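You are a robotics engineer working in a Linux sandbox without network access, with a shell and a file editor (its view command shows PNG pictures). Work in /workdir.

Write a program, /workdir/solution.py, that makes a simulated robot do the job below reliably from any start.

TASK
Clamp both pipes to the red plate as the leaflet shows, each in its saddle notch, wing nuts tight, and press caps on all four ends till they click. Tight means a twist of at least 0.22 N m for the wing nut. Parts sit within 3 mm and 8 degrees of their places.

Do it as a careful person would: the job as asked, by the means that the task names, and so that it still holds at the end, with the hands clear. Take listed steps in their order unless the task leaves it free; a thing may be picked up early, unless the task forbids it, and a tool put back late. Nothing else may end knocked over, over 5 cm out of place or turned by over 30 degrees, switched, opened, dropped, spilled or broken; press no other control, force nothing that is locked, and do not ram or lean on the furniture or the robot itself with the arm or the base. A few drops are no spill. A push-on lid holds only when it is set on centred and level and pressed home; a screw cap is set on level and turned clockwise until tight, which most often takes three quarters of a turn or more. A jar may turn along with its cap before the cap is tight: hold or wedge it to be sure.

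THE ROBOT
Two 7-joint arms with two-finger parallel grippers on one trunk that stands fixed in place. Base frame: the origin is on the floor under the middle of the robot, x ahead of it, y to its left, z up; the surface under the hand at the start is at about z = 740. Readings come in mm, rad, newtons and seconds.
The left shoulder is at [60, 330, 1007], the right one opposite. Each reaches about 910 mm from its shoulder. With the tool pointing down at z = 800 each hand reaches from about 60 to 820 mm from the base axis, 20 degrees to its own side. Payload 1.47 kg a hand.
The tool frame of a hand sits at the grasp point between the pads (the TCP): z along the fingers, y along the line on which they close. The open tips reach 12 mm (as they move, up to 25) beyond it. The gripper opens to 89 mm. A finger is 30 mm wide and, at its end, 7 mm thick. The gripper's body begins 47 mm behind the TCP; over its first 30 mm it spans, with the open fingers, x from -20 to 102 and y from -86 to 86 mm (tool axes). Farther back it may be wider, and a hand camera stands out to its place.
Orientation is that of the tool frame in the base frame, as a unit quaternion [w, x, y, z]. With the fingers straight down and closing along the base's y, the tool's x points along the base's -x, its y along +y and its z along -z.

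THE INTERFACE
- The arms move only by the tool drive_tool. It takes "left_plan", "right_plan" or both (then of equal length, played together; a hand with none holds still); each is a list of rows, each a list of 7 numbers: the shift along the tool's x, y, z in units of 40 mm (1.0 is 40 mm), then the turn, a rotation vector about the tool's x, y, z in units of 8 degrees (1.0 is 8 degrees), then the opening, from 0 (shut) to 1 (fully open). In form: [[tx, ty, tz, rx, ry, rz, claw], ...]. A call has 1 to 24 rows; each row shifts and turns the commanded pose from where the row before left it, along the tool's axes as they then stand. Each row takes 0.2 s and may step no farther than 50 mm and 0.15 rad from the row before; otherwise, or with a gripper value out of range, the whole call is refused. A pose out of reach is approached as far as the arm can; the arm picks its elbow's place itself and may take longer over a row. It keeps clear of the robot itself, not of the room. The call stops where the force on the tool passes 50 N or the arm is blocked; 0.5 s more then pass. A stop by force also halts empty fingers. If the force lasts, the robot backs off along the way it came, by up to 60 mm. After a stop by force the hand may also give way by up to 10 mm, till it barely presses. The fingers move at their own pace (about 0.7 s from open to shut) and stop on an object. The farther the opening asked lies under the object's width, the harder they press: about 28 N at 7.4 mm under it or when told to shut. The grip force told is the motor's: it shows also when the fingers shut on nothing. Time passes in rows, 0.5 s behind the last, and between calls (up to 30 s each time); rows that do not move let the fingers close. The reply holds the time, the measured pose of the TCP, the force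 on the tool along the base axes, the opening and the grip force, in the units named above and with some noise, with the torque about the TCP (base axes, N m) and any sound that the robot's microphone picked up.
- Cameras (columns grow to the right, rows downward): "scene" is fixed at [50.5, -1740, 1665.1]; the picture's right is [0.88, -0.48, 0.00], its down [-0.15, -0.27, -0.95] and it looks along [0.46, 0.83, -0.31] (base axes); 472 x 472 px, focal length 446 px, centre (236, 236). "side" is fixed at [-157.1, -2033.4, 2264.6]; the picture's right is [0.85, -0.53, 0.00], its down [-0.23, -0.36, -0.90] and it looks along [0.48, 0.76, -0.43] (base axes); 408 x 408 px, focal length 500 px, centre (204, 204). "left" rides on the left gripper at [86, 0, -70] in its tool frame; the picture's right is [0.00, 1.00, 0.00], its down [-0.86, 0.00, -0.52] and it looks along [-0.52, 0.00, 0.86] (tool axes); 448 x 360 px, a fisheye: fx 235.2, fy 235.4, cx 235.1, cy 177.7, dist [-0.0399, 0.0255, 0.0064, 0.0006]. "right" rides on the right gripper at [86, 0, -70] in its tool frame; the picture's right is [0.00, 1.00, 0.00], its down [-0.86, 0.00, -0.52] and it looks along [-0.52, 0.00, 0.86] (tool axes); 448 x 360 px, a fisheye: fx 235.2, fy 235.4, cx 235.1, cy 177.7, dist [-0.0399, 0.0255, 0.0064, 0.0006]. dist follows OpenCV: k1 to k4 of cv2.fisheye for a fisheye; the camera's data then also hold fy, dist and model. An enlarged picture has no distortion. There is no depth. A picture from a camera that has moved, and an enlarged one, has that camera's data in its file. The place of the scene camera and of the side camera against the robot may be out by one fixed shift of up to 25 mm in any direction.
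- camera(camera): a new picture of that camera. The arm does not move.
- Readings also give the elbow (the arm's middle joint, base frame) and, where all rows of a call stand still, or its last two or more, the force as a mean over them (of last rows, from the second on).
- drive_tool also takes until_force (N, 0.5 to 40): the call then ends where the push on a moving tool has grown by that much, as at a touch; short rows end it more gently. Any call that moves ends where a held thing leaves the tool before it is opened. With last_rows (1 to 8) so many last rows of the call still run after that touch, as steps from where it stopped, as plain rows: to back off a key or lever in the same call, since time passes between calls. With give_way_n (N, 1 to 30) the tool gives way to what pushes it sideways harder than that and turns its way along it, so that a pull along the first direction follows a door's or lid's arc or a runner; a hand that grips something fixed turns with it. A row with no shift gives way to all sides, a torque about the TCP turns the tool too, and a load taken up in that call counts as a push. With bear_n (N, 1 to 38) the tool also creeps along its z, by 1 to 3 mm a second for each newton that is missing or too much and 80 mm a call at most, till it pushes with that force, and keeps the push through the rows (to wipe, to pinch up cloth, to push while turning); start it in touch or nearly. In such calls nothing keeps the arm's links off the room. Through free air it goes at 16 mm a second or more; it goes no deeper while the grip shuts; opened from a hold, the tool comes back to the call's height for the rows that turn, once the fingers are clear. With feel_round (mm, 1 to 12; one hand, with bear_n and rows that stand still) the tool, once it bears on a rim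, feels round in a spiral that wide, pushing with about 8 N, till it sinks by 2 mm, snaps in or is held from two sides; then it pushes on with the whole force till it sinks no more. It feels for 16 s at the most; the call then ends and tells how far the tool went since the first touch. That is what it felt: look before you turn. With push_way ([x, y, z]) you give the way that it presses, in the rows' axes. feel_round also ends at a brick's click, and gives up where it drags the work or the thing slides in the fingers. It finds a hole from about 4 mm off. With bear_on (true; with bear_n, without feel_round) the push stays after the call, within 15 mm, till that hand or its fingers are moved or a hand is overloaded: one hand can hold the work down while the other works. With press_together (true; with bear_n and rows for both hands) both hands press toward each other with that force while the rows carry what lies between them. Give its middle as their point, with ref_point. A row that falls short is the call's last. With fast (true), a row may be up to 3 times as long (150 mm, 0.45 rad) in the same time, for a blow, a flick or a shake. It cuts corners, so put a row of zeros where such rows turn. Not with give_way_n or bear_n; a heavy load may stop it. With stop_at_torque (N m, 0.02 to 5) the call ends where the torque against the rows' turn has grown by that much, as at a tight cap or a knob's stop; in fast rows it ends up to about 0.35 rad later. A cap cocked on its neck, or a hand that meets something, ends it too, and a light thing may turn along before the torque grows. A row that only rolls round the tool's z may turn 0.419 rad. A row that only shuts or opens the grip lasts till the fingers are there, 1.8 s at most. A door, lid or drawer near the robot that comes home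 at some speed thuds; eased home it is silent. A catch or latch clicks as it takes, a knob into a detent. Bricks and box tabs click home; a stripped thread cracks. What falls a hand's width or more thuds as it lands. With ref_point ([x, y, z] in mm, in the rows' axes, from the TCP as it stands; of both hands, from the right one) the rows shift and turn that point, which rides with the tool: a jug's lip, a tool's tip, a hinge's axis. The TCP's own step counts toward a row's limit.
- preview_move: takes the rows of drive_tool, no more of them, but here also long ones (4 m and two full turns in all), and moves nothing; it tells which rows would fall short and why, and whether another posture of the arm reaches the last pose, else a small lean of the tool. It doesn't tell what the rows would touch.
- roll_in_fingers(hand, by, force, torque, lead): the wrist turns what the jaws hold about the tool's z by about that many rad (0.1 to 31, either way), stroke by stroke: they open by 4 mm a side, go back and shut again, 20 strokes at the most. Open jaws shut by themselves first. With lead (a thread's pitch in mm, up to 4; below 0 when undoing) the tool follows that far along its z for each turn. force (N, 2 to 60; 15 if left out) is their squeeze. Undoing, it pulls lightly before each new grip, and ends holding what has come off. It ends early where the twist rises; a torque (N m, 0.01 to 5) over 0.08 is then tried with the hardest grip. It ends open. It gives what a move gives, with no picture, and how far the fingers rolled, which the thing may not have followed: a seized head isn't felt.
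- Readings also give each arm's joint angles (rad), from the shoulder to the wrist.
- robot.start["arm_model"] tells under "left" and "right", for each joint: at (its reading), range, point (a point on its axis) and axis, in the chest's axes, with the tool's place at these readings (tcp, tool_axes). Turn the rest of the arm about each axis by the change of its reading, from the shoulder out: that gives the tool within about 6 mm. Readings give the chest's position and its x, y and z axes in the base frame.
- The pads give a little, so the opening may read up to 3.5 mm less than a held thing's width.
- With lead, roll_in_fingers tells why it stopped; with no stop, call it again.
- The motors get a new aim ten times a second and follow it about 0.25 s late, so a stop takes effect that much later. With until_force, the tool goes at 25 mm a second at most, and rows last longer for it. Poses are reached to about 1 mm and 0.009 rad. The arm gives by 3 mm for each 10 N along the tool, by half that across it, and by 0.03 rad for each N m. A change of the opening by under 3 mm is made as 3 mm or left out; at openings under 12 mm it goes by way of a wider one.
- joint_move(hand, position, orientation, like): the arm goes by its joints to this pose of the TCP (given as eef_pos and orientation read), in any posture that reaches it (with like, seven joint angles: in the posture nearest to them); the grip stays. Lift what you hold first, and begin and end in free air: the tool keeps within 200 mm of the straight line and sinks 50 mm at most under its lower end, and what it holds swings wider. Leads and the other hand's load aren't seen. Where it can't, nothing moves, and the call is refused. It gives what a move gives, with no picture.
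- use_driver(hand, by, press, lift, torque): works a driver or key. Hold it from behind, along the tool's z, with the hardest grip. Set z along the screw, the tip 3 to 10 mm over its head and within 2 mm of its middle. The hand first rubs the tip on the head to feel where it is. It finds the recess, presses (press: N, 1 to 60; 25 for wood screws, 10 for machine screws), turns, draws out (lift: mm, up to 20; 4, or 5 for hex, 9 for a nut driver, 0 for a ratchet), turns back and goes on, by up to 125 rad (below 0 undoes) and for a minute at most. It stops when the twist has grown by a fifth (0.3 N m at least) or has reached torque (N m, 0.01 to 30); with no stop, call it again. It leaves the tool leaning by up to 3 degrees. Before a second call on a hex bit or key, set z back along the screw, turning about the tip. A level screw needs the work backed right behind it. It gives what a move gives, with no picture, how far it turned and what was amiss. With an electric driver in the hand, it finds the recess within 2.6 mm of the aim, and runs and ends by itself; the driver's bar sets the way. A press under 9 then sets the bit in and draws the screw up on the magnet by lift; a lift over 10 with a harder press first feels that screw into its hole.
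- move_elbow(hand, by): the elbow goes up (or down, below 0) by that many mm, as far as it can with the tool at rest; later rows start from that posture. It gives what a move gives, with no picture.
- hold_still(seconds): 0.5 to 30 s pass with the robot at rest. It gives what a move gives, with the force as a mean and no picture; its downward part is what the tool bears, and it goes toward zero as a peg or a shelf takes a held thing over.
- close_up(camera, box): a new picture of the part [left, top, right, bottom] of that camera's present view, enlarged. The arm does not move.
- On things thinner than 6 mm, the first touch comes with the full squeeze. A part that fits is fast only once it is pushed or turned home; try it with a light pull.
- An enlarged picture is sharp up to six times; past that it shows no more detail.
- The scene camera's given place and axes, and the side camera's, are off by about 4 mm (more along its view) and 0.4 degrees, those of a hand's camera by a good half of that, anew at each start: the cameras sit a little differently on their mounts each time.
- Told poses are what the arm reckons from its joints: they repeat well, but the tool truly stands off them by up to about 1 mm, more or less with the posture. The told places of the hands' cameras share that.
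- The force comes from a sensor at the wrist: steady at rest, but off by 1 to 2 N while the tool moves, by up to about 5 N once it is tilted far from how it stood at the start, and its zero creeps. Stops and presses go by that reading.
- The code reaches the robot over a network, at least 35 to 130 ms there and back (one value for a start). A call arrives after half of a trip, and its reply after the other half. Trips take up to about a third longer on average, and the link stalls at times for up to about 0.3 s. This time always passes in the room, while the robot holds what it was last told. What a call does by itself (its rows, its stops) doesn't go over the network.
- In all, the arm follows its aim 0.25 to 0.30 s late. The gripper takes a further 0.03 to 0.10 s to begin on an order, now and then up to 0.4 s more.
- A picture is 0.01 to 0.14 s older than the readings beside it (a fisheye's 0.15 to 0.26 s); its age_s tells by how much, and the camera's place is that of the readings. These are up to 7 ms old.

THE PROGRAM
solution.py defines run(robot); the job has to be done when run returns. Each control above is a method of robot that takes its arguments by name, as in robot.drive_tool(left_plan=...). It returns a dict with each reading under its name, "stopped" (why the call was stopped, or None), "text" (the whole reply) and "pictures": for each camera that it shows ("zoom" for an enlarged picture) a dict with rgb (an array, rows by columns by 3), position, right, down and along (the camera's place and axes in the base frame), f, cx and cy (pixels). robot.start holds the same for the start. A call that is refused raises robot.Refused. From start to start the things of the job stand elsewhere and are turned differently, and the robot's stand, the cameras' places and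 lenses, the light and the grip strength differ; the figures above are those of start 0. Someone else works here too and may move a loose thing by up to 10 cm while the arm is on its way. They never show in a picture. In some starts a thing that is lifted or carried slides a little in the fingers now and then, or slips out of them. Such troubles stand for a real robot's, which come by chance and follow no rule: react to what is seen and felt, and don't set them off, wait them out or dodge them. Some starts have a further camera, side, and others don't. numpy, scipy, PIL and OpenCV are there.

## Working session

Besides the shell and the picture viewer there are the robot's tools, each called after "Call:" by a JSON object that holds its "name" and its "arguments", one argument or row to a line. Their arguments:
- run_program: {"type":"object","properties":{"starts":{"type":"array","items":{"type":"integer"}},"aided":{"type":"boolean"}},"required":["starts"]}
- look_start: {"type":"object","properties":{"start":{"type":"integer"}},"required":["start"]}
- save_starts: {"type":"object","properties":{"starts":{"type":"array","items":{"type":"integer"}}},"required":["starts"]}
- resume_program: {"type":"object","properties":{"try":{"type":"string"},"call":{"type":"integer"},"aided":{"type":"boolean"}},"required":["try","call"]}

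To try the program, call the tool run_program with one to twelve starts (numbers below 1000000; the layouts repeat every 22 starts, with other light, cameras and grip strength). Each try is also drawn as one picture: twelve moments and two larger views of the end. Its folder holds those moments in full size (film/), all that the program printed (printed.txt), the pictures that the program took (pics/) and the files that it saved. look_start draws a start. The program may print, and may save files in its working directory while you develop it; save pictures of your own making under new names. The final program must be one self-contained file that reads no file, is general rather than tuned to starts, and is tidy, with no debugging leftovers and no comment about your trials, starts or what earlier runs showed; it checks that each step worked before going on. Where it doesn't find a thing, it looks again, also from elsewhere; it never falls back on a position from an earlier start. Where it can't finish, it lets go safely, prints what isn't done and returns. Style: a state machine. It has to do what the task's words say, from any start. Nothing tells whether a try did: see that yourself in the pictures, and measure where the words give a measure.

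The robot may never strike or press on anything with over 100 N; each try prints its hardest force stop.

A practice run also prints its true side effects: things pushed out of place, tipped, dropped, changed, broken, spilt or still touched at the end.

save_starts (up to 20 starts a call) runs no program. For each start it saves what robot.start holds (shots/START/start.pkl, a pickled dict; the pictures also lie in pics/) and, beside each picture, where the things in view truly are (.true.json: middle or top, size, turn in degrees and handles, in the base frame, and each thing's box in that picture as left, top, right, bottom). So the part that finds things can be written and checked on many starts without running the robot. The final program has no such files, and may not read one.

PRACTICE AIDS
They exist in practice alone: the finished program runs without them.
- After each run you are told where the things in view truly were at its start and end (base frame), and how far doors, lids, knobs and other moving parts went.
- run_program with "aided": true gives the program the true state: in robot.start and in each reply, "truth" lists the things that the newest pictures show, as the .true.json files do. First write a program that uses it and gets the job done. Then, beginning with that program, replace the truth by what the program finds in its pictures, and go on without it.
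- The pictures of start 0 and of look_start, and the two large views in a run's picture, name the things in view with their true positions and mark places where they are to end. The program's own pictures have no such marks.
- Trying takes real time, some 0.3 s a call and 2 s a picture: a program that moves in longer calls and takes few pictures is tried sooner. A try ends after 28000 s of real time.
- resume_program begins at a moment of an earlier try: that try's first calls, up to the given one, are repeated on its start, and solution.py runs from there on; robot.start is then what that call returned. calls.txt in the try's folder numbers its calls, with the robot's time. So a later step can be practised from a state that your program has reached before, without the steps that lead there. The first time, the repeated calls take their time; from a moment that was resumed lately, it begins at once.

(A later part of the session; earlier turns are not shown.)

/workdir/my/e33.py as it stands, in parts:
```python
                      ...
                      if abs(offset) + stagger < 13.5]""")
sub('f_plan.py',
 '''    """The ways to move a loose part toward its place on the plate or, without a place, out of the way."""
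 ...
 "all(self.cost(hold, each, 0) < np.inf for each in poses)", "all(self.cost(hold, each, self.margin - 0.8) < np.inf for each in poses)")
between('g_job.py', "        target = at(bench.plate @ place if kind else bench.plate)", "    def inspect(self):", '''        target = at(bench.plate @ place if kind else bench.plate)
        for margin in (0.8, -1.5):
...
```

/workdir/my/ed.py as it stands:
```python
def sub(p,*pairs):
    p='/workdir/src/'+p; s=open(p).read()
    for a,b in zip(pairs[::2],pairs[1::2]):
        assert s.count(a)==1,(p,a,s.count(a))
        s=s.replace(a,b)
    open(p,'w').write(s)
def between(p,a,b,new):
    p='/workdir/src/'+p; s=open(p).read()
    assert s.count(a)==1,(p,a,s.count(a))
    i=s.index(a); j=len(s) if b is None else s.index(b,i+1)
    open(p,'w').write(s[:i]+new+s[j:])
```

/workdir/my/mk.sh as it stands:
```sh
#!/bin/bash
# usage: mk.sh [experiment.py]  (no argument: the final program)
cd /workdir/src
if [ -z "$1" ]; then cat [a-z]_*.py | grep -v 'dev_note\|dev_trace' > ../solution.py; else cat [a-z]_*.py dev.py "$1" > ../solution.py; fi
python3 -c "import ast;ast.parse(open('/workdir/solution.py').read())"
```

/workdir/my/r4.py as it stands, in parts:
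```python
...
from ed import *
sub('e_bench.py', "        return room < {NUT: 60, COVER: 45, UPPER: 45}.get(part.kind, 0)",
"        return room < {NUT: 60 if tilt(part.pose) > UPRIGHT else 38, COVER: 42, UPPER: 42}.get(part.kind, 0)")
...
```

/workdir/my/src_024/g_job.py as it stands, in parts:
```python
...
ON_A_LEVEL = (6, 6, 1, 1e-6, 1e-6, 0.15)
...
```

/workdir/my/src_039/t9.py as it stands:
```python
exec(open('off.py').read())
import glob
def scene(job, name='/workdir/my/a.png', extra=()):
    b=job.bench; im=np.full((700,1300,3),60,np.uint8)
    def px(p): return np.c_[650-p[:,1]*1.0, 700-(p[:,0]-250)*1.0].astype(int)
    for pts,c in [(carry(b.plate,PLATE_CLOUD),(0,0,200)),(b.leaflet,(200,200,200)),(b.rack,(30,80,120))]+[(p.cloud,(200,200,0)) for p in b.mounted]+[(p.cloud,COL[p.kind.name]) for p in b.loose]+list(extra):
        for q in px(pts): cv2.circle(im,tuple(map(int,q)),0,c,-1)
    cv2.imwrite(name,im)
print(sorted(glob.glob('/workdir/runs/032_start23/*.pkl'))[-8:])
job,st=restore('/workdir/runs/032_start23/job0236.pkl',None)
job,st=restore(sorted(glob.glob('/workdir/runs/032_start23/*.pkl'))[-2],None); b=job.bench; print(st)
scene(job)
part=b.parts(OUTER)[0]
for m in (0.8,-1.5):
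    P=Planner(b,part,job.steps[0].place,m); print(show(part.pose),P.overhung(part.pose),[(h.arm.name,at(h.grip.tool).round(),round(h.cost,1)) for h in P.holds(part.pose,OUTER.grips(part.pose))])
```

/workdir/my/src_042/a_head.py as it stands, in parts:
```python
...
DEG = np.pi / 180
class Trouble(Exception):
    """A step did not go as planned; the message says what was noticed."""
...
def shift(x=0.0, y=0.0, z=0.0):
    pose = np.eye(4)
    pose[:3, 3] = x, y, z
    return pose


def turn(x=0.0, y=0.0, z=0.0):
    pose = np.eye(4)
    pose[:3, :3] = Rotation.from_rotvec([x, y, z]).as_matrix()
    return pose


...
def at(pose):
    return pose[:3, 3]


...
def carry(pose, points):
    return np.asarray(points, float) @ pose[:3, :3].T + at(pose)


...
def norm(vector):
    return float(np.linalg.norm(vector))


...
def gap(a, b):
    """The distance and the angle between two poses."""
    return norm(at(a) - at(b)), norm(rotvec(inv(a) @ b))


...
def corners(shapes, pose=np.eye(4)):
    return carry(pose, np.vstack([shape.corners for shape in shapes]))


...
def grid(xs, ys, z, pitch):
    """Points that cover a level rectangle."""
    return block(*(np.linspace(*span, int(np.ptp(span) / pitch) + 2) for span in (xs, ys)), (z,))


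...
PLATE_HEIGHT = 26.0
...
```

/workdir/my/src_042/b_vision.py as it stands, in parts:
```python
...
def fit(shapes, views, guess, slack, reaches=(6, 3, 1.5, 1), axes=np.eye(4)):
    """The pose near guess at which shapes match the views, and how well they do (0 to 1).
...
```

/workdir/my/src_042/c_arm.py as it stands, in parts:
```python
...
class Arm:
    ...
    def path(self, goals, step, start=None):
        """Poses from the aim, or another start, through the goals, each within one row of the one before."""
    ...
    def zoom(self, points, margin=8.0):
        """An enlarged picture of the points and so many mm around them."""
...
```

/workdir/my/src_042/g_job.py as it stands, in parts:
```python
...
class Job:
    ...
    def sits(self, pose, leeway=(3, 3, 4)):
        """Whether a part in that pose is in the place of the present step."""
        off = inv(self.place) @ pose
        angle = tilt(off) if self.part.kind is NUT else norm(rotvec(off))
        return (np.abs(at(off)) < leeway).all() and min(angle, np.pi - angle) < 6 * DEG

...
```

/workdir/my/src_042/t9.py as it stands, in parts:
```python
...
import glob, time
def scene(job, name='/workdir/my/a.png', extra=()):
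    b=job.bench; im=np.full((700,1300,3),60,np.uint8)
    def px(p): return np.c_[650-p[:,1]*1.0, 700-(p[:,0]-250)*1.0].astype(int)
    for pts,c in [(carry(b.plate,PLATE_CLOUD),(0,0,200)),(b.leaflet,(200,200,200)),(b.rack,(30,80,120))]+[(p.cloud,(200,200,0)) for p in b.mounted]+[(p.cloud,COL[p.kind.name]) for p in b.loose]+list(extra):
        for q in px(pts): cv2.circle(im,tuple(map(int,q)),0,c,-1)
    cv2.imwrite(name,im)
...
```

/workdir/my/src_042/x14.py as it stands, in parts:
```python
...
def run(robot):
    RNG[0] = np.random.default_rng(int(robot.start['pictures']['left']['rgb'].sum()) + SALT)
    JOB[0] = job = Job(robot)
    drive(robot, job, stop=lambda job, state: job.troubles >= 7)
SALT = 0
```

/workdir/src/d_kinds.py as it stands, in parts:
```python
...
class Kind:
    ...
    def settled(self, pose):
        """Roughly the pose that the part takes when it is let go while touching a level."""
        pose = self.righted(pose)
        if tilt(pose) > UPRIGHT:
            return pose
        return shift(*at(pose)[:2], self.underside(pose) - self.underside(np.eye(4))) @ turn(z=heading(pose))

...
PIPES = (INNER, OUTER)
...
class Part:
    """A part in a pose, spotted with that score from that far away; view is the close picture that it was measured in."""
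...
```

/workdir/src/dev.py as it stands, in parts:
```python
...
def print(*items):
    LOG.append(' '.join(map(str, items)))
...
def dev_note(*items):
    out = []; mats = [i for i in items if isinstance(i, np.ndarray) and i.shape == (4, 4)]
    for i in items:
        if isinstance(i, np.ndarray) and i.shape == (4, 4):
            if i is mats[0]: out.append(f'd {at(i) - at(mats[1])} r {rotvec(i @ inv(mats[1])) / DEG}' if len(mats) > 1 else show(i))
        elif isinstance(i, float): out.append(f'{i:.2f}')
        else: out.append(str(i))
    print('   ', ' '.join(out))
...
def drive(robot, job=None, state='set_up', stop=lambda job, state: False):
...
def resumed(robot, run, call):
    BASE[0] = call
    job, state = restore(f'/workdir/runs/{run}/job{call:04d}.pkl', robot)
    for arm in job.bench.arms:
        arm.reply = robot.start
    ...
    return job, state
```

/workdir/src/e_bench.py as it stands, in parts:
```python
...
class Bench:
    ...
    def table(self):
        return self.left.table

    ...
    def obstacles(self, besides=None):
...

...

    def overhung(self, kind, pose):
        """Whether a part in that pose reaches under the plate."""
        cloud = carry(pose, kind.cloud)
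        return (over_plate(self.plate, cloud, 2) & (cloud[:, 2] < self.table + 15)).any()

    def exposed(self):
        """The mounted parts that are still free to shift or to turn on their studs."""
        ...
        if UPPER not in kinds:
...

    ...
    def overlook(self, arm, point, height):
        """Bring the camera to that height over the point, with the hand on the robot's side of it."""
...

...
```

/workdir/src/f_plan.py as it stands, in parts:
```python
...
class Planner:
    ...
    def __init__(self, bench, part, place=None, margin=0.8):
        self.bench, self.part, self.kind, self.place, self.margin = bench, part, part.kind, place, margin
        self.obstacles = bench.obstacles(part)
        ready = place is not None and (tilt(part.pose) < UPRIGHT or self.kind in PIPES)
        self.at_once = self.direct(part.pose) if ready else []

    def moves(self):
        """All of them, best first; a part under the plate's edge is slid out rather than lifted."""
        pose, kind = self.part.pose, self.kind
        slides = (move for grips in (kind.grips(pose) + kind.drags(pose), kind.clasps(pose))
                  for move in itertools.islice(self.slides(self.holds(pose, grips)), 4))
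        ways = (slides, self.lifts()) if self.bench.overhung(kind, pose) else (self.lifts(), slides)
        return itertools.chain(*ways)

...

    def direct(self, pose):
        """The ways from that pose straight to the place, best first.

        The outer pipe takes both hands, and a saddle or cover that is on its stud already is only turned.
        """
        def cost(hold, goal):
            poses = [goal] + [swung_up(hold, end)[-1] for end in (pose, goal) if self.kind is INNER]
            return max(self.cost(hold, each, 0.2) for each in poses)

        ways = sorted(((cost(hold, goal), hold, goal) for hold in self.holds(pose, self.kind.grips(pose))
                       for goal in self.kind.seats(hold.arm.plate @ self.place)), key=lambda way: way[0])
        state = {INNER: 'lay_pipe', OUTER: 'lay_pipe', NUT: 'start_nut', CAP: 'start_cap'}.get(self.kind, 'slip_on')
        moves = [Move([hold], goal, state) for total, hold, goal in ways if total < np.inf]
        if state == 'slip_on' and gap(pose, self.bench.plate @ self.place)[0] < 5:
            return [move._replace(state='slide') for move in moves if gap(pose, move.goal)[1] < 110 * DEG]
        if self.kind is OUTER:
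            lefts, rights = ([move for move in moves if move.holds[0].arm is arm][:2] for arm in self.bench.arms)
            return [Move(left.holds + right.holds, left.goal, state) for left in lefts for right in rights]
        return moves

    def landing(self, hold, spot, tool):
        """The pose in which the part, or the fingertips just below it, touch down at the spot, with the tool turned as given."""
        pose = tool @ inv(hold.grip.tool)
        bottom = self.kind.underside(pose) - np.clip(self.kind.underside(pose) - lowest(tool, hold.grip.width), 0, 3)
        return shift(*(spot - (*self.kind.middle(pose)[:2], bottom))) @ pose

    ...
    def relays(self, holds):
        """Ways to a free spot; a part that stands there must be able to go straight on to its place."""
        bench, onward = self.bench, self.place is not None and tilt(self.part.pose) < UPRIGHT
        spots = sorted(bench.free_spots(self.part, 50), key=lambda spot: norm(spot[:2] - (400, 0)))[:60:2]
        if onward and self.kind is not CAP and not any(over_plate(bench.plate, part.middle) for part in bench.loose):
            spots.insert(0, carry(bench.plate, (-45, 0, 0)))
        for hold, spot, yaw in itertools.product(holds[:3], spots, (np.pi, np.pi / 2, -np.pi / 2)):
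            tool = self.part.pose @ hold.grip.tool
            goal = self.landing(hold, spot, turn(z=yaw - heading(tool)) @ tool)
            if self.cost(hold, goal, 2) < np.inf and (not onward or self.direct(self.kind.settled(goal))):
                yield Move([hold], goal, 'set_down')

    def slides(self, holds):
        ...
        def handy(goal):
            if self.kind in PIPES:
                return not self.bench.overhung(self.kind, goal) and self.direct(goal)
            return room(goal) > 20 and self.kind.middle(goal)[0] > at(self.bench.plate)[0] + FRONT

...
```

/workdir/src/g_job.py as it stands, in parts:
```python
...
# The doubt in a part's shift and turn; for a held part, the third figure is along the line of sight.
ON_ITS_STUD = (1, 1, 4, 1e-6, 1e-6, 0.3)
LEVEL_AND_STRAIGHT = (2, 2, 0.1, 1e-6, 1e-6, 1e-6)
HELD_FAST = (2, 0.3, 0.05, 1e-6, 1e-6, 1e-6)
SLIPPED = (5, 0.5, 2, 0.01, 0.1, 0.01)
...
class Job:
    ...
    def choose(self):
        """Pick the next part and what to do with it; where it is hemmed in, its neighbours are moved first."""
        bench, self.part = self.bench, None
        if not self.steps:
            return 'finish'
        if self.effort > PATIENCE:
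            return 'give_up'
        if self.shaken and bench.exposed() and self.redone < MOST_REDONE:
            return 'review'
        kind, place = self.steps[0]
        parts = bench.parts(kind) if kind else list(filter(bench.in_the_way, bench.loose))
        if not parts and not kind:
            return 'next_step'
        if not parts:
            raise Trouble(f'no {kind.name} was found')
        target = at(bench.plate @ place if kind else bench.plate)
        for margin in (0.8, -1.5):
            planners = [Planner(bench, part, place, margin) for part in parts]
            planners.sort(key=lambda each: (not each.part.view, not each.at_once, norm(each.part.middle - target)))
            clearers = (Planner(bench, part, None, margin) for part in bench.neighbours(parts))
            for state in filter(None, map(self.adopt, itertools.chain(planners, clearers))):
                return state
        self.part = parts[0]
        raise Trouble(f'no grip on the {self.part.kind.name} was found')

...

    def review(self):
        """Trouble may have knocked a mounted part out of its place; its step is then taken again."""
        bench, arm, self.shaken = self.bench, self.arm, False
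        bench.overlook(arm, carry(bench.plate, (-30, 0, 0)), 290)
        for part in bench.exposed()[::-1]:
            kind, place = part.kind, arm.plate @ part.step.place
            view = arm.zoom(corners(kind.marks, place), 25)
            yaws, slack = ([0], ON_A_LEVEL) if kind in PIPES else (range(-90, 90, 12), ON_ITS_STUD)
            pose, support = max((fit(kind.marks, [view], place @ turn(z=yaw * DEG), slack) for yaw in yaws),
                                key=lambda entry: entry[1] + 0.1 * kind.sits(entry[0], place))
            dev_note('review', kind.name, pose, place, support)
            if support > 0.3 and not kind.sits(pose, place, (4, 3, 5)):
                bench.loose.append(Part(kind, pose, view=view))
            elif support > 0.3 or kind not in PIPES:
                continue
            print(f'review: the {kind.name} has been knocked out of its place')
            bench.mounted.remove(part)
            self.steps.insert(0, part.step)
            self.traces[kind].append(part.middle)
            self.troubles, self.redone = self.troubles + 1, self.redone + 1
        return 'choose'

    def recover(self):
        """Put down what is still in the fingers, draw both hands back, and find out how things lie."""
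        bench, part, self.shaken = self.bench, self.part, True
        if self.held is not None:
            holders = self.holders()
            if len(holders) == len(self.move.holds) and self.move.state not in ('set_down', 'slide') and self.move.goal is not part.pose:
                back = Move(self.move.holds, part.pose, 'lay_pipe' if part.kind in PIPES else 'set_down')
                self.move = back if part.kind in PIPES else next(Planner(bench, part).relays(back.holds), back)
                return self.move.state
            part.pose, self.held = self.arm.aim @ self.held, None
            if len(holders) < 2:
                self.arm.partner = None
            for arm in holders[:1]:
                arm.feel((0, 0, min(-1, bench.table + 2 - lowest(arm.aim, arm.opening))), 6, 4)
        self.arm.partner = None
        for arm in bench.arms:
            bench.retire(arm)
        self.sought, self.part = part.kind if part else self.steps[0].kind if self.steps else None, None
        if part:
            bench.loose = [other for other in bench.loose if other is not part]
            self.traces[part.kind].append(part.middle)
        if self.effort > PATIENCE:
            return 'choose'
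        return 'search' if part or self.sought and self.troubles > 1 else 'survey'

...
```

```bash
cd /workdir/src; python3 t9.py ../runs/041_start219/job0567.pkl; cat x13.py | tail -30
```

```text
choose
take wing nut [549.  67. 740.] tilt 1 ('set_down', array([467., -21., 740.]), [('left', np.float64(6.5))]) 5 s
inspect wing nut [467. -21. 740.] tilt 0 ('start_nut', array([ 610., -135.,  815.]), [('right', 3.0)]) 0 s
take wing nut [467. -21. 740.] tilt 0 ('start_nut', array([ 610., -135.,  815.]), [('right', 0.0)]) 0 s
Arm.follow = follow

def fine(self, n, step, label, top=0.68):
    arm, out = self.arm, []
    for k in range(n):
        self.turn_nut(step * DEG, step=0.03); t = [float(arm.reading('ft_torque')[2])]
        if arm.reply.get('heard'): print('    HEARD', arm.reply['heard'])
        for _ in range(2): arm.rest(); t.append(float(arm.reading('ft_torque')[2]))
        out.append((round(float(heading(arm.measured()) / DEG) % 180, 1), t[0], round(float(np.mean(t[1:])), 3), arm.opening))
        if t[0] > top and len(out) > 3 and out[-3][1] > top - 0.03: break
    print('    Q', label, out)
@guarded
def run(robot):
    job, state = resumed(robot, RUN, CALL)
    arm = job.arm; arm.aim = arm.measured()
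    for k in (1, 0):
        nut = [p for p in job.bench.mounted if p.kind is NUT][k]
        job.part = nut; job.steps = [[s for s in STEPS if s.kind is NUT][k]]
        job.bench.overlook(job.arm, nut.middle + (25, 0, 0), 210)
        v = job.arm.zoom(corners(NUT.marks, nut.pose))
        nut.pose, s = max((fit(NUT.marks, [v], nut.pose @ turn(z=a * DEG), ON_ITS_STUD) for a in range(0, 180, 30)), key=lambda e: e[1])
        job.reach_nut()
        undo(job, 4)
        for _ in range(3): job.grip_wings(); job.turn_nut(np.pi, step=0.3)
        job.grip_wings(); job.turn_nut(70 * DEG, step=0.14); job.grip_wings()
        fine(job, 6, 8, 'coarse'); fine(job, 70, 2, 'up')
        job.grip_wings(); print('    P', truth(job), round(heading(nut.pose) / DEG))
        fine(job, 40, -2.5, 'down')
        arm.grip(50); arm.move(raised(arm.aim, 45))
RUN, CALL = '036_start49', 558
```

```bash
cd /workdir/src; cat > x15.py <<'EOF'
@guarded
def run(robot):
    job, state = resumed(robot, RUN, CALL)
    left = len(job.steps)
    drive(robot, job, state, stop=lambda job, state: job.troubles >= 7 or len(job.steps) <= left - MORE and state == 'choose' and not job.shaken)
RUN, CALL, MORE = '041_start219', 567, 1
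EOF
bash ../my/mk.sh x15.py
```

```text
(no output)
```

Call:
{"name": "resume_program", "arguments": {
  "try": "041_start219",
  "call": 567
}}

```text
start 219: the program ran to its end; ended at 1088 s after 113 calls; force stops 0; side effects: none; picture: runs/043_start219/film.png
truly, at the start (base frame, mm): 
truly, at the end (base frame, mm): clamp half middle [610.0, 35.0, 777.0], turned 89.0 degrees; clamp half middle [611.0, -135.0, 777.0], turned 89.0 degrees; short pipe middle [604.0, -50.0, 784.0], turned -90.0 degrees; long pipe middle [624.0, -50.0, 784.0], turned -90.0 degrees; clamp half middle [611.0, -135.0, 791.0], turned 90.0 degrees; clamp half middle [611.0, 35.0, 791.0], turned 90.0 degrees; cover plate middle [611.0, 35.0, 800.0], turned 90.0 degrees; cover plate middle [611.0, -135.0, 800.0], turned 90.0 degrees; wing nut middle [610.0, -135.0, 812.0], turned -1.0 degrees; wing nut middle [610.0, 35.0, 812.0], turned 123.0 degrees; pipe cap middle [526.0, -354.0, 758.0], turned -77.0 degrees; pipe cap middle [536.0, -397.0, 758.0], turned -77.0 degrees; pipe cap middle [546.0, -440.0, 758.0], turned -77.0 degrees; pipe cap middle [555.0, -483.0, 758.0], turned -77.0 degrees; parts board middle [531.0, -371.0, 748.0], turned -77.0 degrees; tags carton middle [490.0, 710.0, 780.0], turned 174.0 degrees
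resumed off by left 1.1544778839479513
STOP 680 choose steps left 4 skipped 0
```

```bash
cd /workdir; cut -c1-170 runs/043_start219/log.txt; cd src; sed -e "s/^RUN, CALL, MORE.*/RUN, CALL, MORE = '041_start217', 273, 2/" -i x15.py; bash ../my/mk.sh x15.py; ls ../runs/041_start217/job02* ../runs/041_start213/job02* ../runs/041_start210/job01* ../runs/041_start218/job02* | xargs -n1 basename | tr '\n' ' '
```

```text
resumed off by left 1.1544778839479513
[568 t0] take wing nut [549.  67. 740.] tilt 1 [('l', 4, 14, 6.5)] > set_down [467. -21. 740.] tilt 1
    again wing nut d [-0.22  0.52 -0.73] r [ 0.   -0.    0.78] 0.50 0.55
[574 t2] set_down 
    inspect wing nut True 0.96
[585 t3] take wing nut [456. -21. 740.] tilt 0 [('r', 38, 14, 0.0)] > start_nut [ 610. -135.  815.] tilt 0
    again wing nut d [-0.52 -0.09 -0.14] r [ 0.  -0.  -0.2] 1.00 0.88
[591 t5] start_nut 
    held wing nut d [0.02 0.05 0.02] r [ 0.  0. -0.] 1.00
    stroke 1 7.43 0.99 d [0.09 0.35 0.32] r [-0.    0.    0.68]
    stroke 2 6.82 1.00 d [-0.02  0.35 -0.61] r [ 0.    0.   -0.36]
    stroke 11 0.91 1.00 d [-0.07  0.3  -0.69] r [ 0.    0.   -0.18]
[664 t17] tighten 
    stroke 12 0.47 0.99 d [-0.19  0.14 -0.42] r [-0.   -0.   -0.09]
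    0.20 4.00
    0.23 4.00
    0.38 4.40
    0.43 4.40
    0.47 4.40
    0.51 4.40
    check wing nut d [0.45 0.15 0.74] r [ 0.    0.   89.46] 0.96
STOP 680 choose steps left 4 skipped 0
job0100.pkl job0117.pkl job0121.pkl job0140.pkl job0146.pkl job0162.pkl job0168.pkl job0182.pkl job0194.pkl job0200.pkl job0217.pkl job0221.pkl job0232.pkl job0237.pkl job0281.pkl job0285.pkl job0292.pkl job0298.pkl job0206.pkl job0212.pkl job0229.pkl job0233.pkl job0251.pkl job0257.pkl job0268.pkl job0273.pkl job0294.pkl job0207.pkl job0213.pkl job0229.pkl job0235.pkl job0249.pkl job0250.pkl job0261.pkl 
```

Call:
{"name": "resume_program", "arguments": {
  "try": "041_start217",
  "call": 273
}}

```text
start 217: the program ran to its end; ended at 709 s after 160 calls; force stops 0; side effects: cp half1 is still touched; picture: runs/044_start217/film.png
truly, at the start (base frame, mm): 
truly, at the end (base frame, mm): 
take: the inner pipe no longer lies as it was seen
review: the lower saddle has been knocked out of its place
slip_on: the lower saddle sticks 18 mm above its seat
slip_on: the lower saddle sticks 19 mm above its seat
slip_on: the lower saddle sticks 18 mm above its seat
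slip_on: the lower saddle sticks 18 mm above its seat
STOP 433 recover steps left 13 skipped 0
```

```bash
cd /workdir; cut -c1-170 runs/044_start217/log.txt; ls runs/044_start217
```

```text
[273 t0] search 
    seek 6 0.59 -0.06
    seek 9 0.56 -0.02 -0.07
    fits 0.79
    found inner pipe [ 424.87 -160.63  755.81] rv [  1.91 -10.    46.36]
[295 t3] take inner pipe [ 425. -161.  756.] tilt 10 [('r', 16, 14, 0.0)] > lay_pipe [439.  -0. 784.] tilt 0
    again inner pipe d [0.21 0.1  0.11] r [-0.   -0.    0.03] 0.90 0.96
[300 t5] lay_pipe 
    held inner pipe d [ 0.67 -0.36  0.96] r [0. 0. 0.] 0.59
    held inner pipe d [-1.03  0.01  1.14] r [ 0.54 -0.76 -0.29] 0.82
    seat 0.41
    joints [ 0.61  0.48  0.18  1.76 -0.13  0.91  0.85]
    check inner pipe d [-2.14  2.34  0.98] r [-0.    0.   -1.33] 0.69
[312 t8] take inner pipe [437.   2. 785.] tilt 0 [('r', 16, 14, 2.8)] > lay_pipe [439.  -0. 784.] tilt 0
    again inner pipe d [ 1.19 -1.29  3.76] r [-0.   -0.   -0.08] 0.53 0.81
take: the inner pipe no longer lies as it was seen
[314 t10] recover 
[319 t10] search 
    seek 6 0.56 0.03
    fits 0.84 0.83
    found inner pipe [439.     0.78 791.19] rv [-2.87  1.76 -0.53]
[327 t16] review 
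    review lower saddle d [ 0.19 -1.27 -1.24] r [-0.    0.   41.94] 0.68
review: the lower saddle has been knocked out of its place
    review lower saddle d [ 0.11  1.27 -1.54] r [-0.    0.   -0.31] 0.71
[332 t46] take lower saddle [510. -87. 768.] tilt 0 [('l', 30, 14, 10.6)] > set_down [ 444. -187.  740.] tilt 0
    again lower saddle d [-0.06  1.18  2.71] r [-0.   -0.    0.38] 0.79 0.71
[338 t48] set_down 
    inspect lower saddle True 1.00
[351 t49] take lower saddle [ 444. -186.  741.] tilt 0 [('r', 30, 14, 3.0)] > slip_on [510. -85. 769.] tilt 0
    again lower saddle d [-0.04 -0.1  -0.18] r [ 0.   -0.    0.01] 1.00 1.00
[357 t51] slip_on 
    held lower saddle d [0.05 0.05 0.07] r [-0.  0.  0.] 1.00
    seat 17.58 [-0.3 -0.2  0.4]
slip_on: the lower saddle sticks 18 mm above its seat
[362 t52] recover 
[362 t52] set_down 
[367 t52] review 
    review lower saddle d [ 0.2   1.53 -2.94] r [-0.   -0.   -1.14] 0.69
    inspect lower saddle True 1.00
[375 t68] take lower saddle [ 444. -187.  741.] tilt 0 [('r', 30, 14, 3.0)] > slip_on [510. -85. 769.] tilt 0
    again lower saddle d [-0.06 -0.13  0.05] r [-0. -0.  0.] 1.00 1.00
[381 t70] slip_on 
    held lower saddle d [-0.1   0.01 -0.04] r [-0.  0.  0.] 1.00
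    seat 18.89 [-0.5 -0.7  0.2]
slip_on: the lower saddle sticks 19 mm above its seat
[386 t71] recover 
[386 t71] set_down 
[390 t71] review 
    review lower saddle d [-0.07  1.46 -2.32] r [-0.    0.   -0.84] 0.68
    inspect lower saddle True 1.00
[398 t87] take lower saddle [ 444. -186.  741.] tilt 0 [('r', 30, 14, 3.0)] > slip_on [510. -85. 769.] tilt 0
    again lower saddle d [-0.01 -0.18 -0.28] r [ 0. -0. -0.] 1.00 1.00
[404 t89] slip_on 
    held lower saddle d [-0.38  0.03 -0.27] r [-0.  0.  0.] 1.00
    seat 18.32 [-0.2 -0.2  0.1]
slip_on: the lower saddle sticks 18 mm above its seat
[409 t90] recover 
[409 t90] set_down 
[414 t90] review 
    review lower saddle d [ 0.27  1.5  -2.58] r [-0.   -0.   -0.69] 0.69
    inspect lower saddle True 1.00
[422 t106] take lower saddle [ 443. -186.  741.] tilt 0 [('r', 30, 14, 3.0)] > slip_on [510. -85. 769.] tilt 0
    again lower saddle d [-0.06  0.01 -0.14] r [ 0.   -0.   -0.01] 1.00 1.00
[428 t108] slip_on 
    held lower saddle d [-0.24 -0.   -0.16] r [0. 0. 0.] 1.00
    seat 18.31 [-0.2 -0.4  0.2]
slip_on: the lower saddle sticks 18 mm above its seat
STOP 433 recover steps left 13 skipped 0
calls.txt
film
film.png
job0273.pkl
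job0294.pkl
job0311.pkl
job0314.pkl
job0319.pkl
job0327.pkl
job0331.pkl
job0343.pkl
job0350.pkl
job0362.pkl
job0367.pkl
job0370.pkl
job0374.pkl
job0386.pkl
job0390.pkl
job0393.pkl
job0397.pkl
job0409.pkl
job0414.pkl
job0417.pkl
job0421.pkl
job0433.pkl
log.txt
pics
printed.txt
solution.py
tiles00.png
tiles01.png
tiles02.png
tiles03.png
tiles04.png
tiles05.png
```

```bash
cd /workdir; cat > /tmp/e4.py <<'EOF'
import sys; sys.path.insert(0,'/workdir/my')
from ed import *
sub('e_bench.py', '''    def overhung(self, kind, pose):''', '''    def blockers(self, step):
        """The loose parts of other kinds that lie on the step's place."""
        cloud = carry(self.plate @ step.place, step.kind.cloud)
        tree, bottom = cKDTree(cloud[:, :2]), cloud[:, 2].min()
        return [part for part in self.loose if part.kind is not step.kind and
                ((tree.query(part.cloud[:, :2])[0] < 12) & (part.cloud[:, 2] > bottom + 2)).any()]

    def overhung(self, kind, pose):''')
sub('f_plan.py', '''        self.at_once = self.direct(part.pose) if ready else []''', '''        self.at_once = self.direct(part.pose, place) if ready else []''',
'''        pose, kind = self.part.pose, self.kind
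        slides = (''', '''        pose, kind = self.part.pose, self.kind
        if kind in PIPES and self.place is None:
            return self.berths()
        slides = (''',
'''    def direct(self, pose):
        """The ways from that pose straight to the place, best first.''', '''    def direct(self, pose, place):
        """The ways from that pose straight to a place, best first.''',
'hold.arm.plate @ self.place))', 'hold.arm.plate @ place))',
'gap(pose, self.bench.plate @ self.place)', 'gap(pose, self.bench.plate @ place)',
'self.direct(self.kind.settled(goal))', 'self.direct(self.kind.settled(goal), self.place)',
'self.direct(goal)', 'self.direct(goal, self.place)',
'''    def landing(self, hold, spot, tool):''', '''    def berths(self):
        """Ways to lay a pipe aside on the table."""
        tree = cKDTree(self.obstacles[:, :2])
        for spot in sorted(grid((-160, -20), (-420, 420), 11 - PLATE_HEIGHT, 20), key=lambda spot: norm(spot + (110, 0, 0))):
            if tree.query(carry(self.bench.plate @ shift(*spot), self.kind.cloud[::3])[:, :2])[0].min() > 18:
                yield from self.direct(self.part.pose, shift(*spot))[:2]

    def landing(self, hold, spot, tool):''')
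sub('g_job.py', '''        parts = bench.parts(kind) if kind else list(filter(bench.in_the_way, bench.loose))
        if not parts and not kind:
            return 'next_step'
        if not parts:
            raise Trouble(f'no {kind.name} was found')
        target = at(bench.plate @ place if kind else bench.plate)
''', '''        parts = bench.blockers(self.steps[0]) if kind else list(filter(bench.in_the_way, bench.loose))
        if not parts and not kind:
            return 'next_step'
        parts, place = (parts, None) if parts else (bench.parts(kind), place)
        if not parts:
            raise Trouble(f'no {kind.name} was found')
        target = at(bench.plate if place is None else bench.plate @ place)
''', '''        """Pick the next part and what to do with it; where it is hemmed in, its neighbours are moved first."""''',
'''        """Pick the next part and what to do with it; what lies on its place or hems it in is moved first."""''',
'''ON_ITS_STUD = (1, 1, 4, 1e-6, 1e-6, 0.3)
''', '''ON_ITS_STUD = (1, 1, 4, 1e-6, 1e-6, 0.3)
ON_ITS_SEAT = (1, 1, 0.3, 1e-6, 1e-6, 0.3)
''')
between('g_job.py', '    def review(self):', '    def recover(self):', '''    def review(self):
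        """Trouble may have knocked a mounted part out of its place; it is then mounted again, with the pipes on it."""
        bench, arm, knocked = self.bench, self.arm, []
        bench.overlook(arm, carry(bench.plate, (-30, 0, 0)), 290)
        for part in bench.exposed():
            kind, place = part.kind, arm.plate @ part.step.place
            view = arm.zoom(corners(kind.marks, place), 25)
            yaws, slack = ([0], ON_A_LEVEL) if kind in PIPES else (range(-90, 90, 12), ON_ITS_SEAT)
            pose, support = max((fit(kind.marks, [view], place @ turn(z=yaw * DEG), slack) for yaw in yaws),
                                key=lambda entry: entry[1] + 0.1 * kind.sits(entry[0], place))
            dev_note('review', kind.name, pose, place, support)
            seen = support > 0.3
            if seen and not kind.sits(pose, place, (4, 3, 5)) or kind in PIPES and (knocked or not seen):
                print(f'review: the {kind.name} has to be mounted again')
                knocked.append(part.step)
                bench.mounted.remove(part)
                bench.loose += [Part(kind, pose, view=view)] * seen
                self.traces[kind].append(part.middle)
        self.steps[:0] = knocked
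        self.shaken, self.troubles, self.redone = False, self.troubles + len(knocked), self.redone + len(knocked)
        return 'choose'

''')
EOF
python3 /tmp/e4.py; cd src;  sed -e "s/^RUN, CALL, MORE.*/RUN, CALL, MORE = '041_start217', 273, 2/" -i x15.py; bash ../my/mk.sh x15.py; python3 t9.py ../runs/044_start217/job0331.pkl
```

```text
choose
inspect inner pipe [439.   1. 791.] tilt 3 ('lay_pipe', array([ 449., -244.,  752.]), [('right', np.float64(6.2))]) 1 s
take inner pipe [439.   1. 791.] tilt 3 ('lay_pipe', array([ 449., -244.,  752.]), [('right', np.float64(3.2))]) 1 s
```

Call:
{"name": "resume_program", "arguments": {
  "try": "041_start217",
  "call": 273
}}

```text
start 217: the program ran to its end; ended at 672 s after 138 calls; force stops 0; side effects: none; picture: runs/045_start217/film.png
truly, at the start (base frame, mm): 
truly, at the end (base frame, mm): 
check: the inner pipe is not in its place
review: the lower saddle has to be mounted again
STOP 411 choose steps left 10 skipped 0
```

```bash
cd /workdir; cut -c1-170 runs/045_start217/log.txt; cd src; sed -e "s/^P_DROP = .*/P_DROP = {'lower saddle': 0.15, 'upper saddle': 0.15, 'inner pipe': 0.9, 'outer pipe': 0.9, 'cover plate': 0.0, 'wing nut': 0.0, 'cap': 0.0}/" -e "s/job.troubles >= 7)/job.troubles >= 8 or len(job.steps) <= 8 and not job.shaken)/" x14.py > x16.py; tail -12 x16.py; bash ../my/mk.sh x16.py
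```

```text
[273 t0] search 
    seek 6 0.59 -0.06
    seek 9 0.53 -0.01 -0.08
    fits 0.76
    found inner pipe [ 424.96 -160.46  755.78] rv [  2.   -10.41  46.34]
[295 t3] take inner pipe [ 425. -160.  756.] tilt 10 [('r', 16, 14, 0.0)] > lay_pipe [439.  -0. 784.] tilt 0
    again inner pipe d [ 0.2  -0.    0.23] r [-0.   -0.   -0.05] 0.91 0.98
[300 t5] lay_pipe 
    held inner pipe d [-0.73  0.16 -1.  ] r [0. 0. 0.] 0.24
    held inner pipe d [-3.15 -0.59  0.42] r [ 3.62  0.35 -1.15] 0.84
    seat 3.07
    joints [ 0.62  0.52  0.19  1.69 -0.16  1.    0.9 ]
    check inner pipe d [-0.91  0.86  5.1 ] r [-0.   -0.   -2.92] 0.81
check: the inner pipe is not in its place
[310 t8] recover 
[316 t8] search 
    seek 6 0.74 0.03
    fits 0.81 0.81
    found inner pipe [438.77   1.71 790.73] rv [-3.04  0.65 -2.03]
[324 t14] review 
    review lower saddle d [ 0.55 -0.24 -0.31] r [-0.    0.   -1.06] 0.69
    review lower saddle d [ 0.78 -0.53 -0.24] r [-0.    0.   40.26] 0.71
review: the lower saddle has to be mounted again
[329 t44] take inner pipe [439.   2. 791.] tilt 3 [('r', 16, 14, 4.4)] > lay_pipe [ 449. -244.  752.] tilt 0
    again inner pipe d [ 0.43 -0.16 -0.23] r [-0.    0.    0.04] 0.87 0.95
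[334 t46] lay_pipe 
    held inner pipe d [-0.89  0.76 -1.39] r [ 0. -0. -0.] 0.88
    held inner pipe d [-1.83  0.27  1.66] r [ 0.11 -5.3  -0.2 ] 0.94
    seat -1.25
[342 t48] take lower saddle [511. -86. 769.] tilt 0 [('r', 67, 14, 3.2)] > slide [510. -85. 769.] tilt 0
    again lower saddle d [0.15 0.64 0.77] r [ 0.  -0.  -0.9] 0.95 0.68
[347 t50] slide 
    check lower saddle d [-0.36  0.28 -0.37] r [-0.    0.    0.08] 0.84
[354 t51] review 
    review lower saddle d [ 0.26  0.37 -0.26] r [-0.    0.   -1.57] 0.85
    review lower saddle d [-0.29  0.39 -0.09] r [-0.    0.   -0.05] 0.99
    inspect inner pipe True 1.00
[363 t82] take inner pipe [ 450. -243.  751.] tilt 1 [('r', 16, 14, 0.0)] > lay_pipe [439.  -0. 784.] tilt 0
    again inner pipe d [ 0.2  -0.18  0.27] r [-0.   -0.    0.02] 0.90 0.97
[368 t84] lay_pipe 
    held inner pipe d [ 0.56 -0.03  0.78] r [ 0.  0. -0.] 0.67
    seat -4.00
    joints [ 3.03 -0.85 -2.01  1.72 -0.84  1.15  1.28]
    check inner pipe d [-0.86  0.55  0.34] r [ 0.  -0.  -0.2] 1.00
    inspect outer pipe True 0.83
[385 t87] take outer pipe [511. 281. 751.] tilt 1 [('l', 16, 14, 0.0), ('r', 16, 14, 7.8)] > lay_pipe [439.  -1. 783.] tilt 0
    again outer pipe d [ 0.57 -0.44  0.89] r [ 0.   -0.    0.14] 0.77 0.86
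[395 t89] lay_pipe 
    held outer pipe d [0. 0. 0.] r [ 0.  0. -0.] 0.00
    held outer pipe d [0. 0. 0.] r [ 0.  0. -0.] 0.00
    seat -0.03
    joints [ 0.33  0.37  0.11  1.93 -0.05  0.84  0.46]
    check outer pipe d [-0.93  0.51 -0.45] r [-0.   -0.    0.11] 0.73
STOP 411 choose steps left 10 skipped 0
    return False
Bench.travel, Arm.follow = travel, follow
P_DROP = {'lower saddle': 0.15, 'upper saddle': 0.15, 'inner pipe': 0.9, 'outer pipe': 0.9, 'cover plate': 0.0, 'wing nut': 0.0, 'cap': 0.0}
def summary():
    open('log.txt', 'w').write('\n'.join(LOG) + '\n')
    builtins.print(' | '.join(l[:22] for l in LOG if l[:4] in ('DROP', 'EXC ', 'Not ')), LOG[-1][:100])
@guarded
def run(robot):
    RNG[0] = np.random.default_rng(int(robot.start['pictures']['left']['rgb'].sum()) + SALT)
    JOB[0] = job = Job(robot)
    drive(robot, job, stop=lambda job, state: job.troubles >= 8 or len(job.steps) <= 8 and not job.shaken)
SALT = 0
```

Call:
{"name": "run_program", "arguments": {
  "starts": [200,201,202,203,204,205,206,207,208,209,210,218]
}}

```text
start 200: the program ran to its end; ended at 574 s after 357 calls; force stops 0; side effects: none; picture: runs/046_start200/film.png
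truly, at the start (base frame, mm): 
truly, at the end (base frame, mm): clamp half middle [510.0, -186.0, 777.0], turned 90.0 degrees; clamp half middle [509.0, -16.0, 777.0], turned 89.0 degrees; short pipe middle [503.0, -100.0, 784.0], turned -91.0 degrees; long pipe middle [524.0, -101.0, 784.0], turned -90.0 degrees; clamp half middle [510.0, -185.0, 791.0], turned -90.0 degrees; clamp half middle [510.0, -16.0, 791.0], turned 90.0 degrees; cover plate middle [370.0, 261.0, 742.0], turned 0.0 degrees; cover plate middle [412.0, -278.0, 758.0], turned -17.0 degrees; wing nut middle [445.0, 240.0, 747.0], turned 0.0 degrees; wing nut middle [400.0, -90.0, 750.0], turned 85.0 degrees; pipe cap middle [397.0, -326.0, 758.0], turned -107.0 degrees; pipe cap middle [385.0, -368.0, 758.0], turned -107.0 degrees; pipe cap middle [372.0, -410.0, 758.0], turned -107.0 degrees; pipe cap middle [359.0, -452.0, 758.0], turned -107.0 degrees; parts board middle [393.0, -343.0, 748.0], turned -107.0 degrees; tags carton middle [390.0, 660.0, 780.0], turned 174.0 degrees
DROP lower saddle left | DROP inner pipe right  | DROP outer pipe left a STOP 357 choose steps left 8 skipped 0

start 201: the program ran to its end; ended at 578 s after 373 calls; force stops 0; side effects: none; picture: runs/046_start201/film.png
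truly, at the start (base frame, mm): 
truly, at the end (base frame, mm): clamp half middle [509.0, -85.0, 777.0], turned 90.0 degrees; clamp half middle [511.0, 85.0, 777.0], turned -90.0 degrees; short pipe middle [504.0, 0.0, 784.0], turned -90.0 degrees; long pipe middle [524.0, 0.0, 784.0], turned -90.0 degrees; clamp half middle [510.0, -85.0, 791.0], turned 90.0 degrees; clamp half middle [510.0, 85.0, 791.0], turned 90.0 degrees; cover plate middle [380.0, -230.0, 758.0], turned 17.0 degrees; cover plate middle [394.0, -276.0, 758.0], turned 17.0 degrees; wing nut middle [410.0, -12.0, 750.0], turned 110.0 degrees; wing nut middle [314.0, 32.0, 747.0], turned -83.0 degrees; pipe cap middle [408.0, -324.0, 758.0], turned -73.0 degrees; pipe cap middle [422.0, -366.0, 758.0], turned -73.0 degrees; pipe cap middle [435.0, -408.0, 758.0], turned -73.0 degrees; pipe cap middle [448.0, -450.0, 758.0], turned -73.0 degrees; parts board middle [414.0, -341.0, 748.0], turned -73.0 degrees; leaflet middle [854.0, 91.0, 873.0], turned -90.0 degrees
DROP lower saddle left | DROP inner pipe right  | DROP outer pipe left a STOP 373 choose steps left 8 skipped 0

start 202: the program ran to its end; ended at 1006 s after 612 calls; force stops 0; side effects: none; picture: runs/046_start202/film.png
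truly, at the start (base frame, mm): 
truly, at the end (base frame, mm): clamp half middle [610.0, -134.0, 777.0], turned 90.0 degrees; clamp half middle [611.0, 36.0, 777.0], turned -90.0 degrees; short pipe middle [604.0, -49.0, 784.0], turned -90.0 degrees; long pipe middle [624.0, -49.0, 784.0], turned -90.0 degrees; clamp half middle [611.0, -134.0, 791.0], turned -90.0 degrees; clamp half middle [611.0, 35.0, 791.0], turned 90.0 degrees; cover plate middle [610.0, 35.0, 800.0], turned -90.0 degrees; cover plate middle [510.0, -271.0, 758.0], turned -4.0 degrees; wing nut middle [453.0, -21.0, 750.0], turned 89.0 degrees; wing nut middle [463.0, 77.0, 750.0], turned 103.0 degrees; pipe cap middle [506.0, -321.0, 758.0], turned -94.0 degrees; pipe cap middle [504.0, -365.0, 758.0], turned -94.0 degrees; pipe cap middle [501.0, -409.0, 758.0], turned -94.0 degrees; pipe cap middle [498.0, -452.0, 758.0], turned -94.0 degrees; parts board middle [506.0, -339.0, 748.0], turned -94.0 degrees
DROP inner pipe right  | DROP outer pipe right  | DROP upper saddle righ STOP 612 choose steps left 7 skipped 0

start 203: the program ran to its end; ended at 679 s after 423 calls; force stops 0; side effects: none; picture: runs/046_start203/film.png
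truly, at the start (base frame, mm): 
truly, at the end (base frame, mm): clamp half middle [561.0, -35.0, 777.0], turned -90.0 degrees; clamp half middle [561.0, 135.0, 777.0], turned 90.0 degrees; short pipe middle [554.0, 50.0, 784.0], turned -90.0 degrees; long pipe middle [574.0, 50.0, 784.0], turned -90.0 degrees; clamp half middle [561.0, -35.0, 791.0], turned -90.0 degrees; clamp half middle [561.0, 135.0, 791.0], turned 90.0 degrees; cover plate middle [481.0, -128.0, 754.0], turned 15.0 degrees; cover plate middle [468.0, -201.0, 758.0], turned -16.0 degrees; wing nut middle [411.0, 20.0, 750.0], turned 94.0 degrees; wing nut middle [493.0, 445.0, 750.0], turned 175.0 degrees; pipe cap middle [461.0, -245.0, 758.0], turned -101.0 degrees; pipe cap middle [452.0, -288.0, 758.0], turned -101.0 degrees; pipe cap middle [444.0, -331.0, 758.0], turned -101.0 degrees; pipe cap middle [436.0, -374.0, 758.0], turned -101.0 degrees; parts board middle [458.0, -262.0, 748.0], turned -101.0 degrees; leaflet middle [866.0, 66.0, 873.0], turned -89.0 degrees
DROP inner pipe right  | DROP outer pipe right  STOP 423 choose steps left 8 skipped 0

start 204: the program ran to its end; ended at 637 s after 405 calls; force stops 0; side effects: none; picture: runs/046_start204/film.png
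truly, at the start (base frame, mm): 
truly, at the end (base frame, mm): clamp half middle [560.0, -66.0, 777.0], turned 90.0 degrees; clamp half middle [560.0, -236.0, 777.0], turned -90.0 degrees; short pipe middle [554.0, -151.0, 784.0], turned -90.0 degrees; long pipe middle [574.0, -151.0, 784.0], turned -90.0 degrees; clamp half middle [561.0, -235.0, 791.0], turned -90.0 degrees; clamp half middle [560.0, -65.0, 791.0], turned 90.0 degrees; cover plate middle [561.0, -65.0, 800.0], turned 90.0 degrees; cover plate middle [429.0, -379.0, 758.0], turned 5.0 degrees; wing nut middle [394.0, -52.0, 747.0], turned 92.0 degrees; wing nut middle [437.0, 78.0, 747.0], turned 180.0 degrees; pipe cap middle [433.0, -429.0, 758.0], turned -85.0 degrees; pipe cap middle [437.0, -473.0, 758.0], turned -85.0 degrees; pipe cap middle [441.0, -517.0, 758.0], turned -85.0 degrees; pipe cap middle [445.0, -560.0, 758.0], turned -85.0 degrees; tags carton middle [440.0, 610.0, 780.0], turned 174.0 degrees; parts board middle [435.0, -447.0, 748.0], turned -85.0 degrees
DROP inner pipe right  | DROP outer pipe left a | DROP upper saddle righ STOP 405 choose steps left 7 skipped 0

start 205: the program ran to its end; ended at 878 s after 596 calls; force stops 0; side effects: none; picture: runs/046_start205/film.png
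truly, at the start (base frame, mm): 
truly, at the end (base frame, mm): 
DROP inner pipe right  | DROP outer pipe right  STOP 596 recover steps left 11 skipped 0

start 206: the program ran to its end; ended at 869 s after 585 calls; force stops 0; side effects: none; picture: runs/046_start206/film.png
truly, at the start (base frame, mm): 
truly, at the end (base frame, mm): 
DROP inner pipe right  STOP 585 recover steps left 12 skipped 0

start 207: the program ran to its end; ended at 721 s after 434 calls; force stops 0; side effects: none; picture: runs/046_start207/film.png
truly, at the start (base frame, mm): 
truly, at the end (base frame, mm): clamp half middle [561.0, -35.0, 777.0], turned 91.0 degrees; clamp half middle [561.0, 135.0, 777.0], turned -90.0 degrees; short pipe middle [554.0, 50.0, 784.0], turned -90.0 degrees; long pipe middle [574.0, 50.0, 784.0], turned -90.0 degrees; clamp half middle [560.0, -35.0, 791.0], turned 90.0 degrees; clamp half middle [560.0, 135.0, 791.0], turned -90.0 degrees; cover plate middle [432.0, -113.0, 758.0], turned 10.0 degrees; cover plate middle [440.0, -161.0, 758.0], turned 10.0 degrees; wing nut middle [413.0, 21.0, 750.0], turned 89.0 degrees; wing nut middle [411.0, 175.0, 750.0], turned 112.0 degrees; pipe cap middle [449.0, -210.0, 758.0], turned -80.0 degrees; pipe cap middle [457.0, -253.0, 758.0], turned -80.0 degrees; pipe cap middle [465.0, -297.0, 758.0], turned -80.0 degrees; pipe cap middle [472.0, -340.0, 758.0], turned -80.0 degrees; parts board middle [452.0, -228.0, 748.0], turned -80.0 degrees
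DROP lower saddle left | DROP inner pipe right  | DROP outer pipe right  | DROP upper saddle left STOP 434 choose steps left 8 skipped 0

start 208: the program ran to its end; ended at 744 s after 468 calls; force stops 0; side effects: none; picture: runs/046_start208/film.png
truly, at the start (base frame, mm): 
truly, at the end (base frame, mm): clamp half middle [561.0, 35.0, 777.0], turned 90.0 degrees; clamp half middle [560.0, -135.0, 777.0], turned 90.0 degrees; short pipe middle [554.0, -50.0, 784.0], turned -90.0 degrees; long pipe middle [574.0, -50.0, 784.0], turned -90.0 degrees; clamp half middle [560.0, -135.0, 791.0], turned 90.0 degrees; clamp half middle [559.0, 35.0, 791.0], turned 90.0 degrees; cover plate middle [433.0, -250.0, 758.0], turned -1.0 degrees; cover plate middle [433.0, -298.0, 758.0], turned -1.0 degrees; wing nut middle [354.0, 194.0, 747.0], turned 110.0 degrees; wing nut middle [435.0, -45.0, 750.0], turned 173.0 degrees; pipe cap middle [432.0, -348.0, 758.0], turned -91.0 degrees; pipe cap middle [431.0, -392.0, 758.0], turned -91.0 degrees; pipe cap middle [431.0, -436.0, 758.0], turned -91.0 degrees; pipe cap middle [431.0, -480.0, 758.0], turned -91.0 degrees; parts board middle [432.0, -366.0, 748.0], turned -91.0 degrees; tags carton middle [440.0, 710.0, 780.0], turned 174.0 degrees
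DROP lower saddle left | DROP inner pipe right  | DROP outer pipe right  STOP 468 choose steps left 8 skipped 0

start 209: the program ran to its end; ended at 700 s after 447 calls; force stops 0; side effects: none; picture: runs/046_start209/film.png
truly, at the start (base frame, mm): 
truly, at the end (base frame, mm): clamp half middle [509.0, 85.0, 777.0], turned -90.0 degrees; clamp half middle [511.0, -85.0, 777.0], turned 89.0 degrees; short pipe middle [504.0, 0.0, 784.0], turned -91.0 degrees; long pipe middle [524.0, 0.0, 784.0], turned -90.0 degrees; clamp half middle [511.0, -86.0, 791.0], turned 90.0 degrees; clamp half middle [509.0, 85.0, 791.0], turned 90.0 degrees; cover plate middle [367.0, 147.0, 742.0], turned 90.0 degrees; cover plate middle [403.0, -192.0, 758.0], turned 2.0 degrees; wing nut middle [593.0, -180.0, 747.0], turned -96.0 degrees; wing nut middle [330.0, -271.0, 747.0], turned 99.0 degrees; pipe cap middle [404.0, -242.0, 758.0], turned -88.0 degrees; pipe cap middle [405.0, -285.0, 758.0], turned -88.0 degrees; pipe cap middle [406.0, -329.0, 758.0], turned -88.0 degrees; pipe cap middle [408.0, -373.0, 758.0], turned -88.0 degrees; parts board middle [405.0, -259.0, 748.0], turned -88.0 degrees; leaflet middle [833.0, 27.0, 873.0], turned -79.0 degrees
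DROP lower saddle left | DROP lower saddle righ | DROP inner pipe right  | DROP outer pipe right  STOP 447 choose steps left 8 skipped 0

start 210: the program ran to its end; ended at 714 s after 442 calls; force stops 0; side effects: none; picture: runs/046_start210/film.png
truly, at the start (base frame, mm): 
truly, at the end (base frame, mm): clamp half middle [510.0, -85.0, 777.0], turned 90.0 degrees; clamp half middle [511.0, 85.0, 777.0], turned 90.0 degrees; short pipe middle [504.0, 0.0, 784.0], turned -90.0 degrees; long pipe middle [524.0, 0.0, 784.0], turned -90.0 degrees; clamp half middle [510.0, -85.0, 791.0], turned 90.0 degrees; clamp half middle [511.0, 85.0, 791.0], turned 90.0 degrees; cover plate middle [361.0, -169.0, 758.0], turned 11.0 degrees; cover plate middle [370.0, -217.0, 758.0], turned 11.0 degrees; wing nut middle [420.0, 165.0, 750.0], turned 111.0 degrees; wing nut middle [380.0, -3.0, 747.0], turned 25.0 degrees; pipe cap middle [380.0, -266.0, 758.0], turned -79.0 degrees; pipe cap middle [389.0, -309.0, 758.0], turned -79.0 degrees; pipe cap middle [397.0, -352.0, 758.0], turned -79.0 degrees; pipe cap middle [406.0, -395.0, 758.0], turned -79.0 degrees; parts board middle [384.0, -283.0, 748.0], turned -79.0 degrees; leaflet middle [870.0, -24.0, 873.0], turned -86.0 degrees
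DROP inner pipe right  | DROP outer pipe left a STOP 442 choose steps left 8 skipped 0

start 218: the program ran to its end; ended at 843 s after 531 calls; force stops 0; side effects: none; picture: runs/046_start218/film.png
truly, at the start (base frame, mm): 
truly, at the end (base frame, mm): clamp half middle [560.0, 36.0, 777.0], turned 90.0 degrees; clamp half middle [560.0, -134.0, 777.0], turned -90.0 degrees; short pipe middle [554.0, -49.0, 784.0], turned -90.0 degrees; long pipe middle [574.0, -50.0, 784.0], turned -90.0 degrees; clamp half middle [560.0, -134.0, 791.0], turned 90.0 degrees; clamp half middle [561.0, 35.0, 791.0], turned 90.0 degrees; cover plate middle [561.0, 35.0, 800.0], turned 90.0 degrees; cover plate middle [451.0, -255.0, 758.0], turned 18.0 degrees; wing nut middle [418.0, 54.0, 750.0], turned 128.0 degrees; wing nut middle [367.0, -65.0, 750.0], turned 2.0 degrees; pipe cap middle [466.0, -303.0, 758.0], turned -72.0 degrees; pipe cap middle [479.0, -345.0, 758.0], turned -72.0 degrees; pipe cap middle [493.0, -387.0, 758.0], turned -72.0 degrees; pipe cap middle [506.0, -429.0, 758.0], turned -72.0 degrees; parts board middle [472.0, -320.0, 748.0], turned -72.0 degrees
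DROP lower saddle left | DROP lower saddle left | DROP inner pipe right  | DROP outer pipe right  | DROP upper saddle righ STOP 531 choose steps left 7 skipped 0
```

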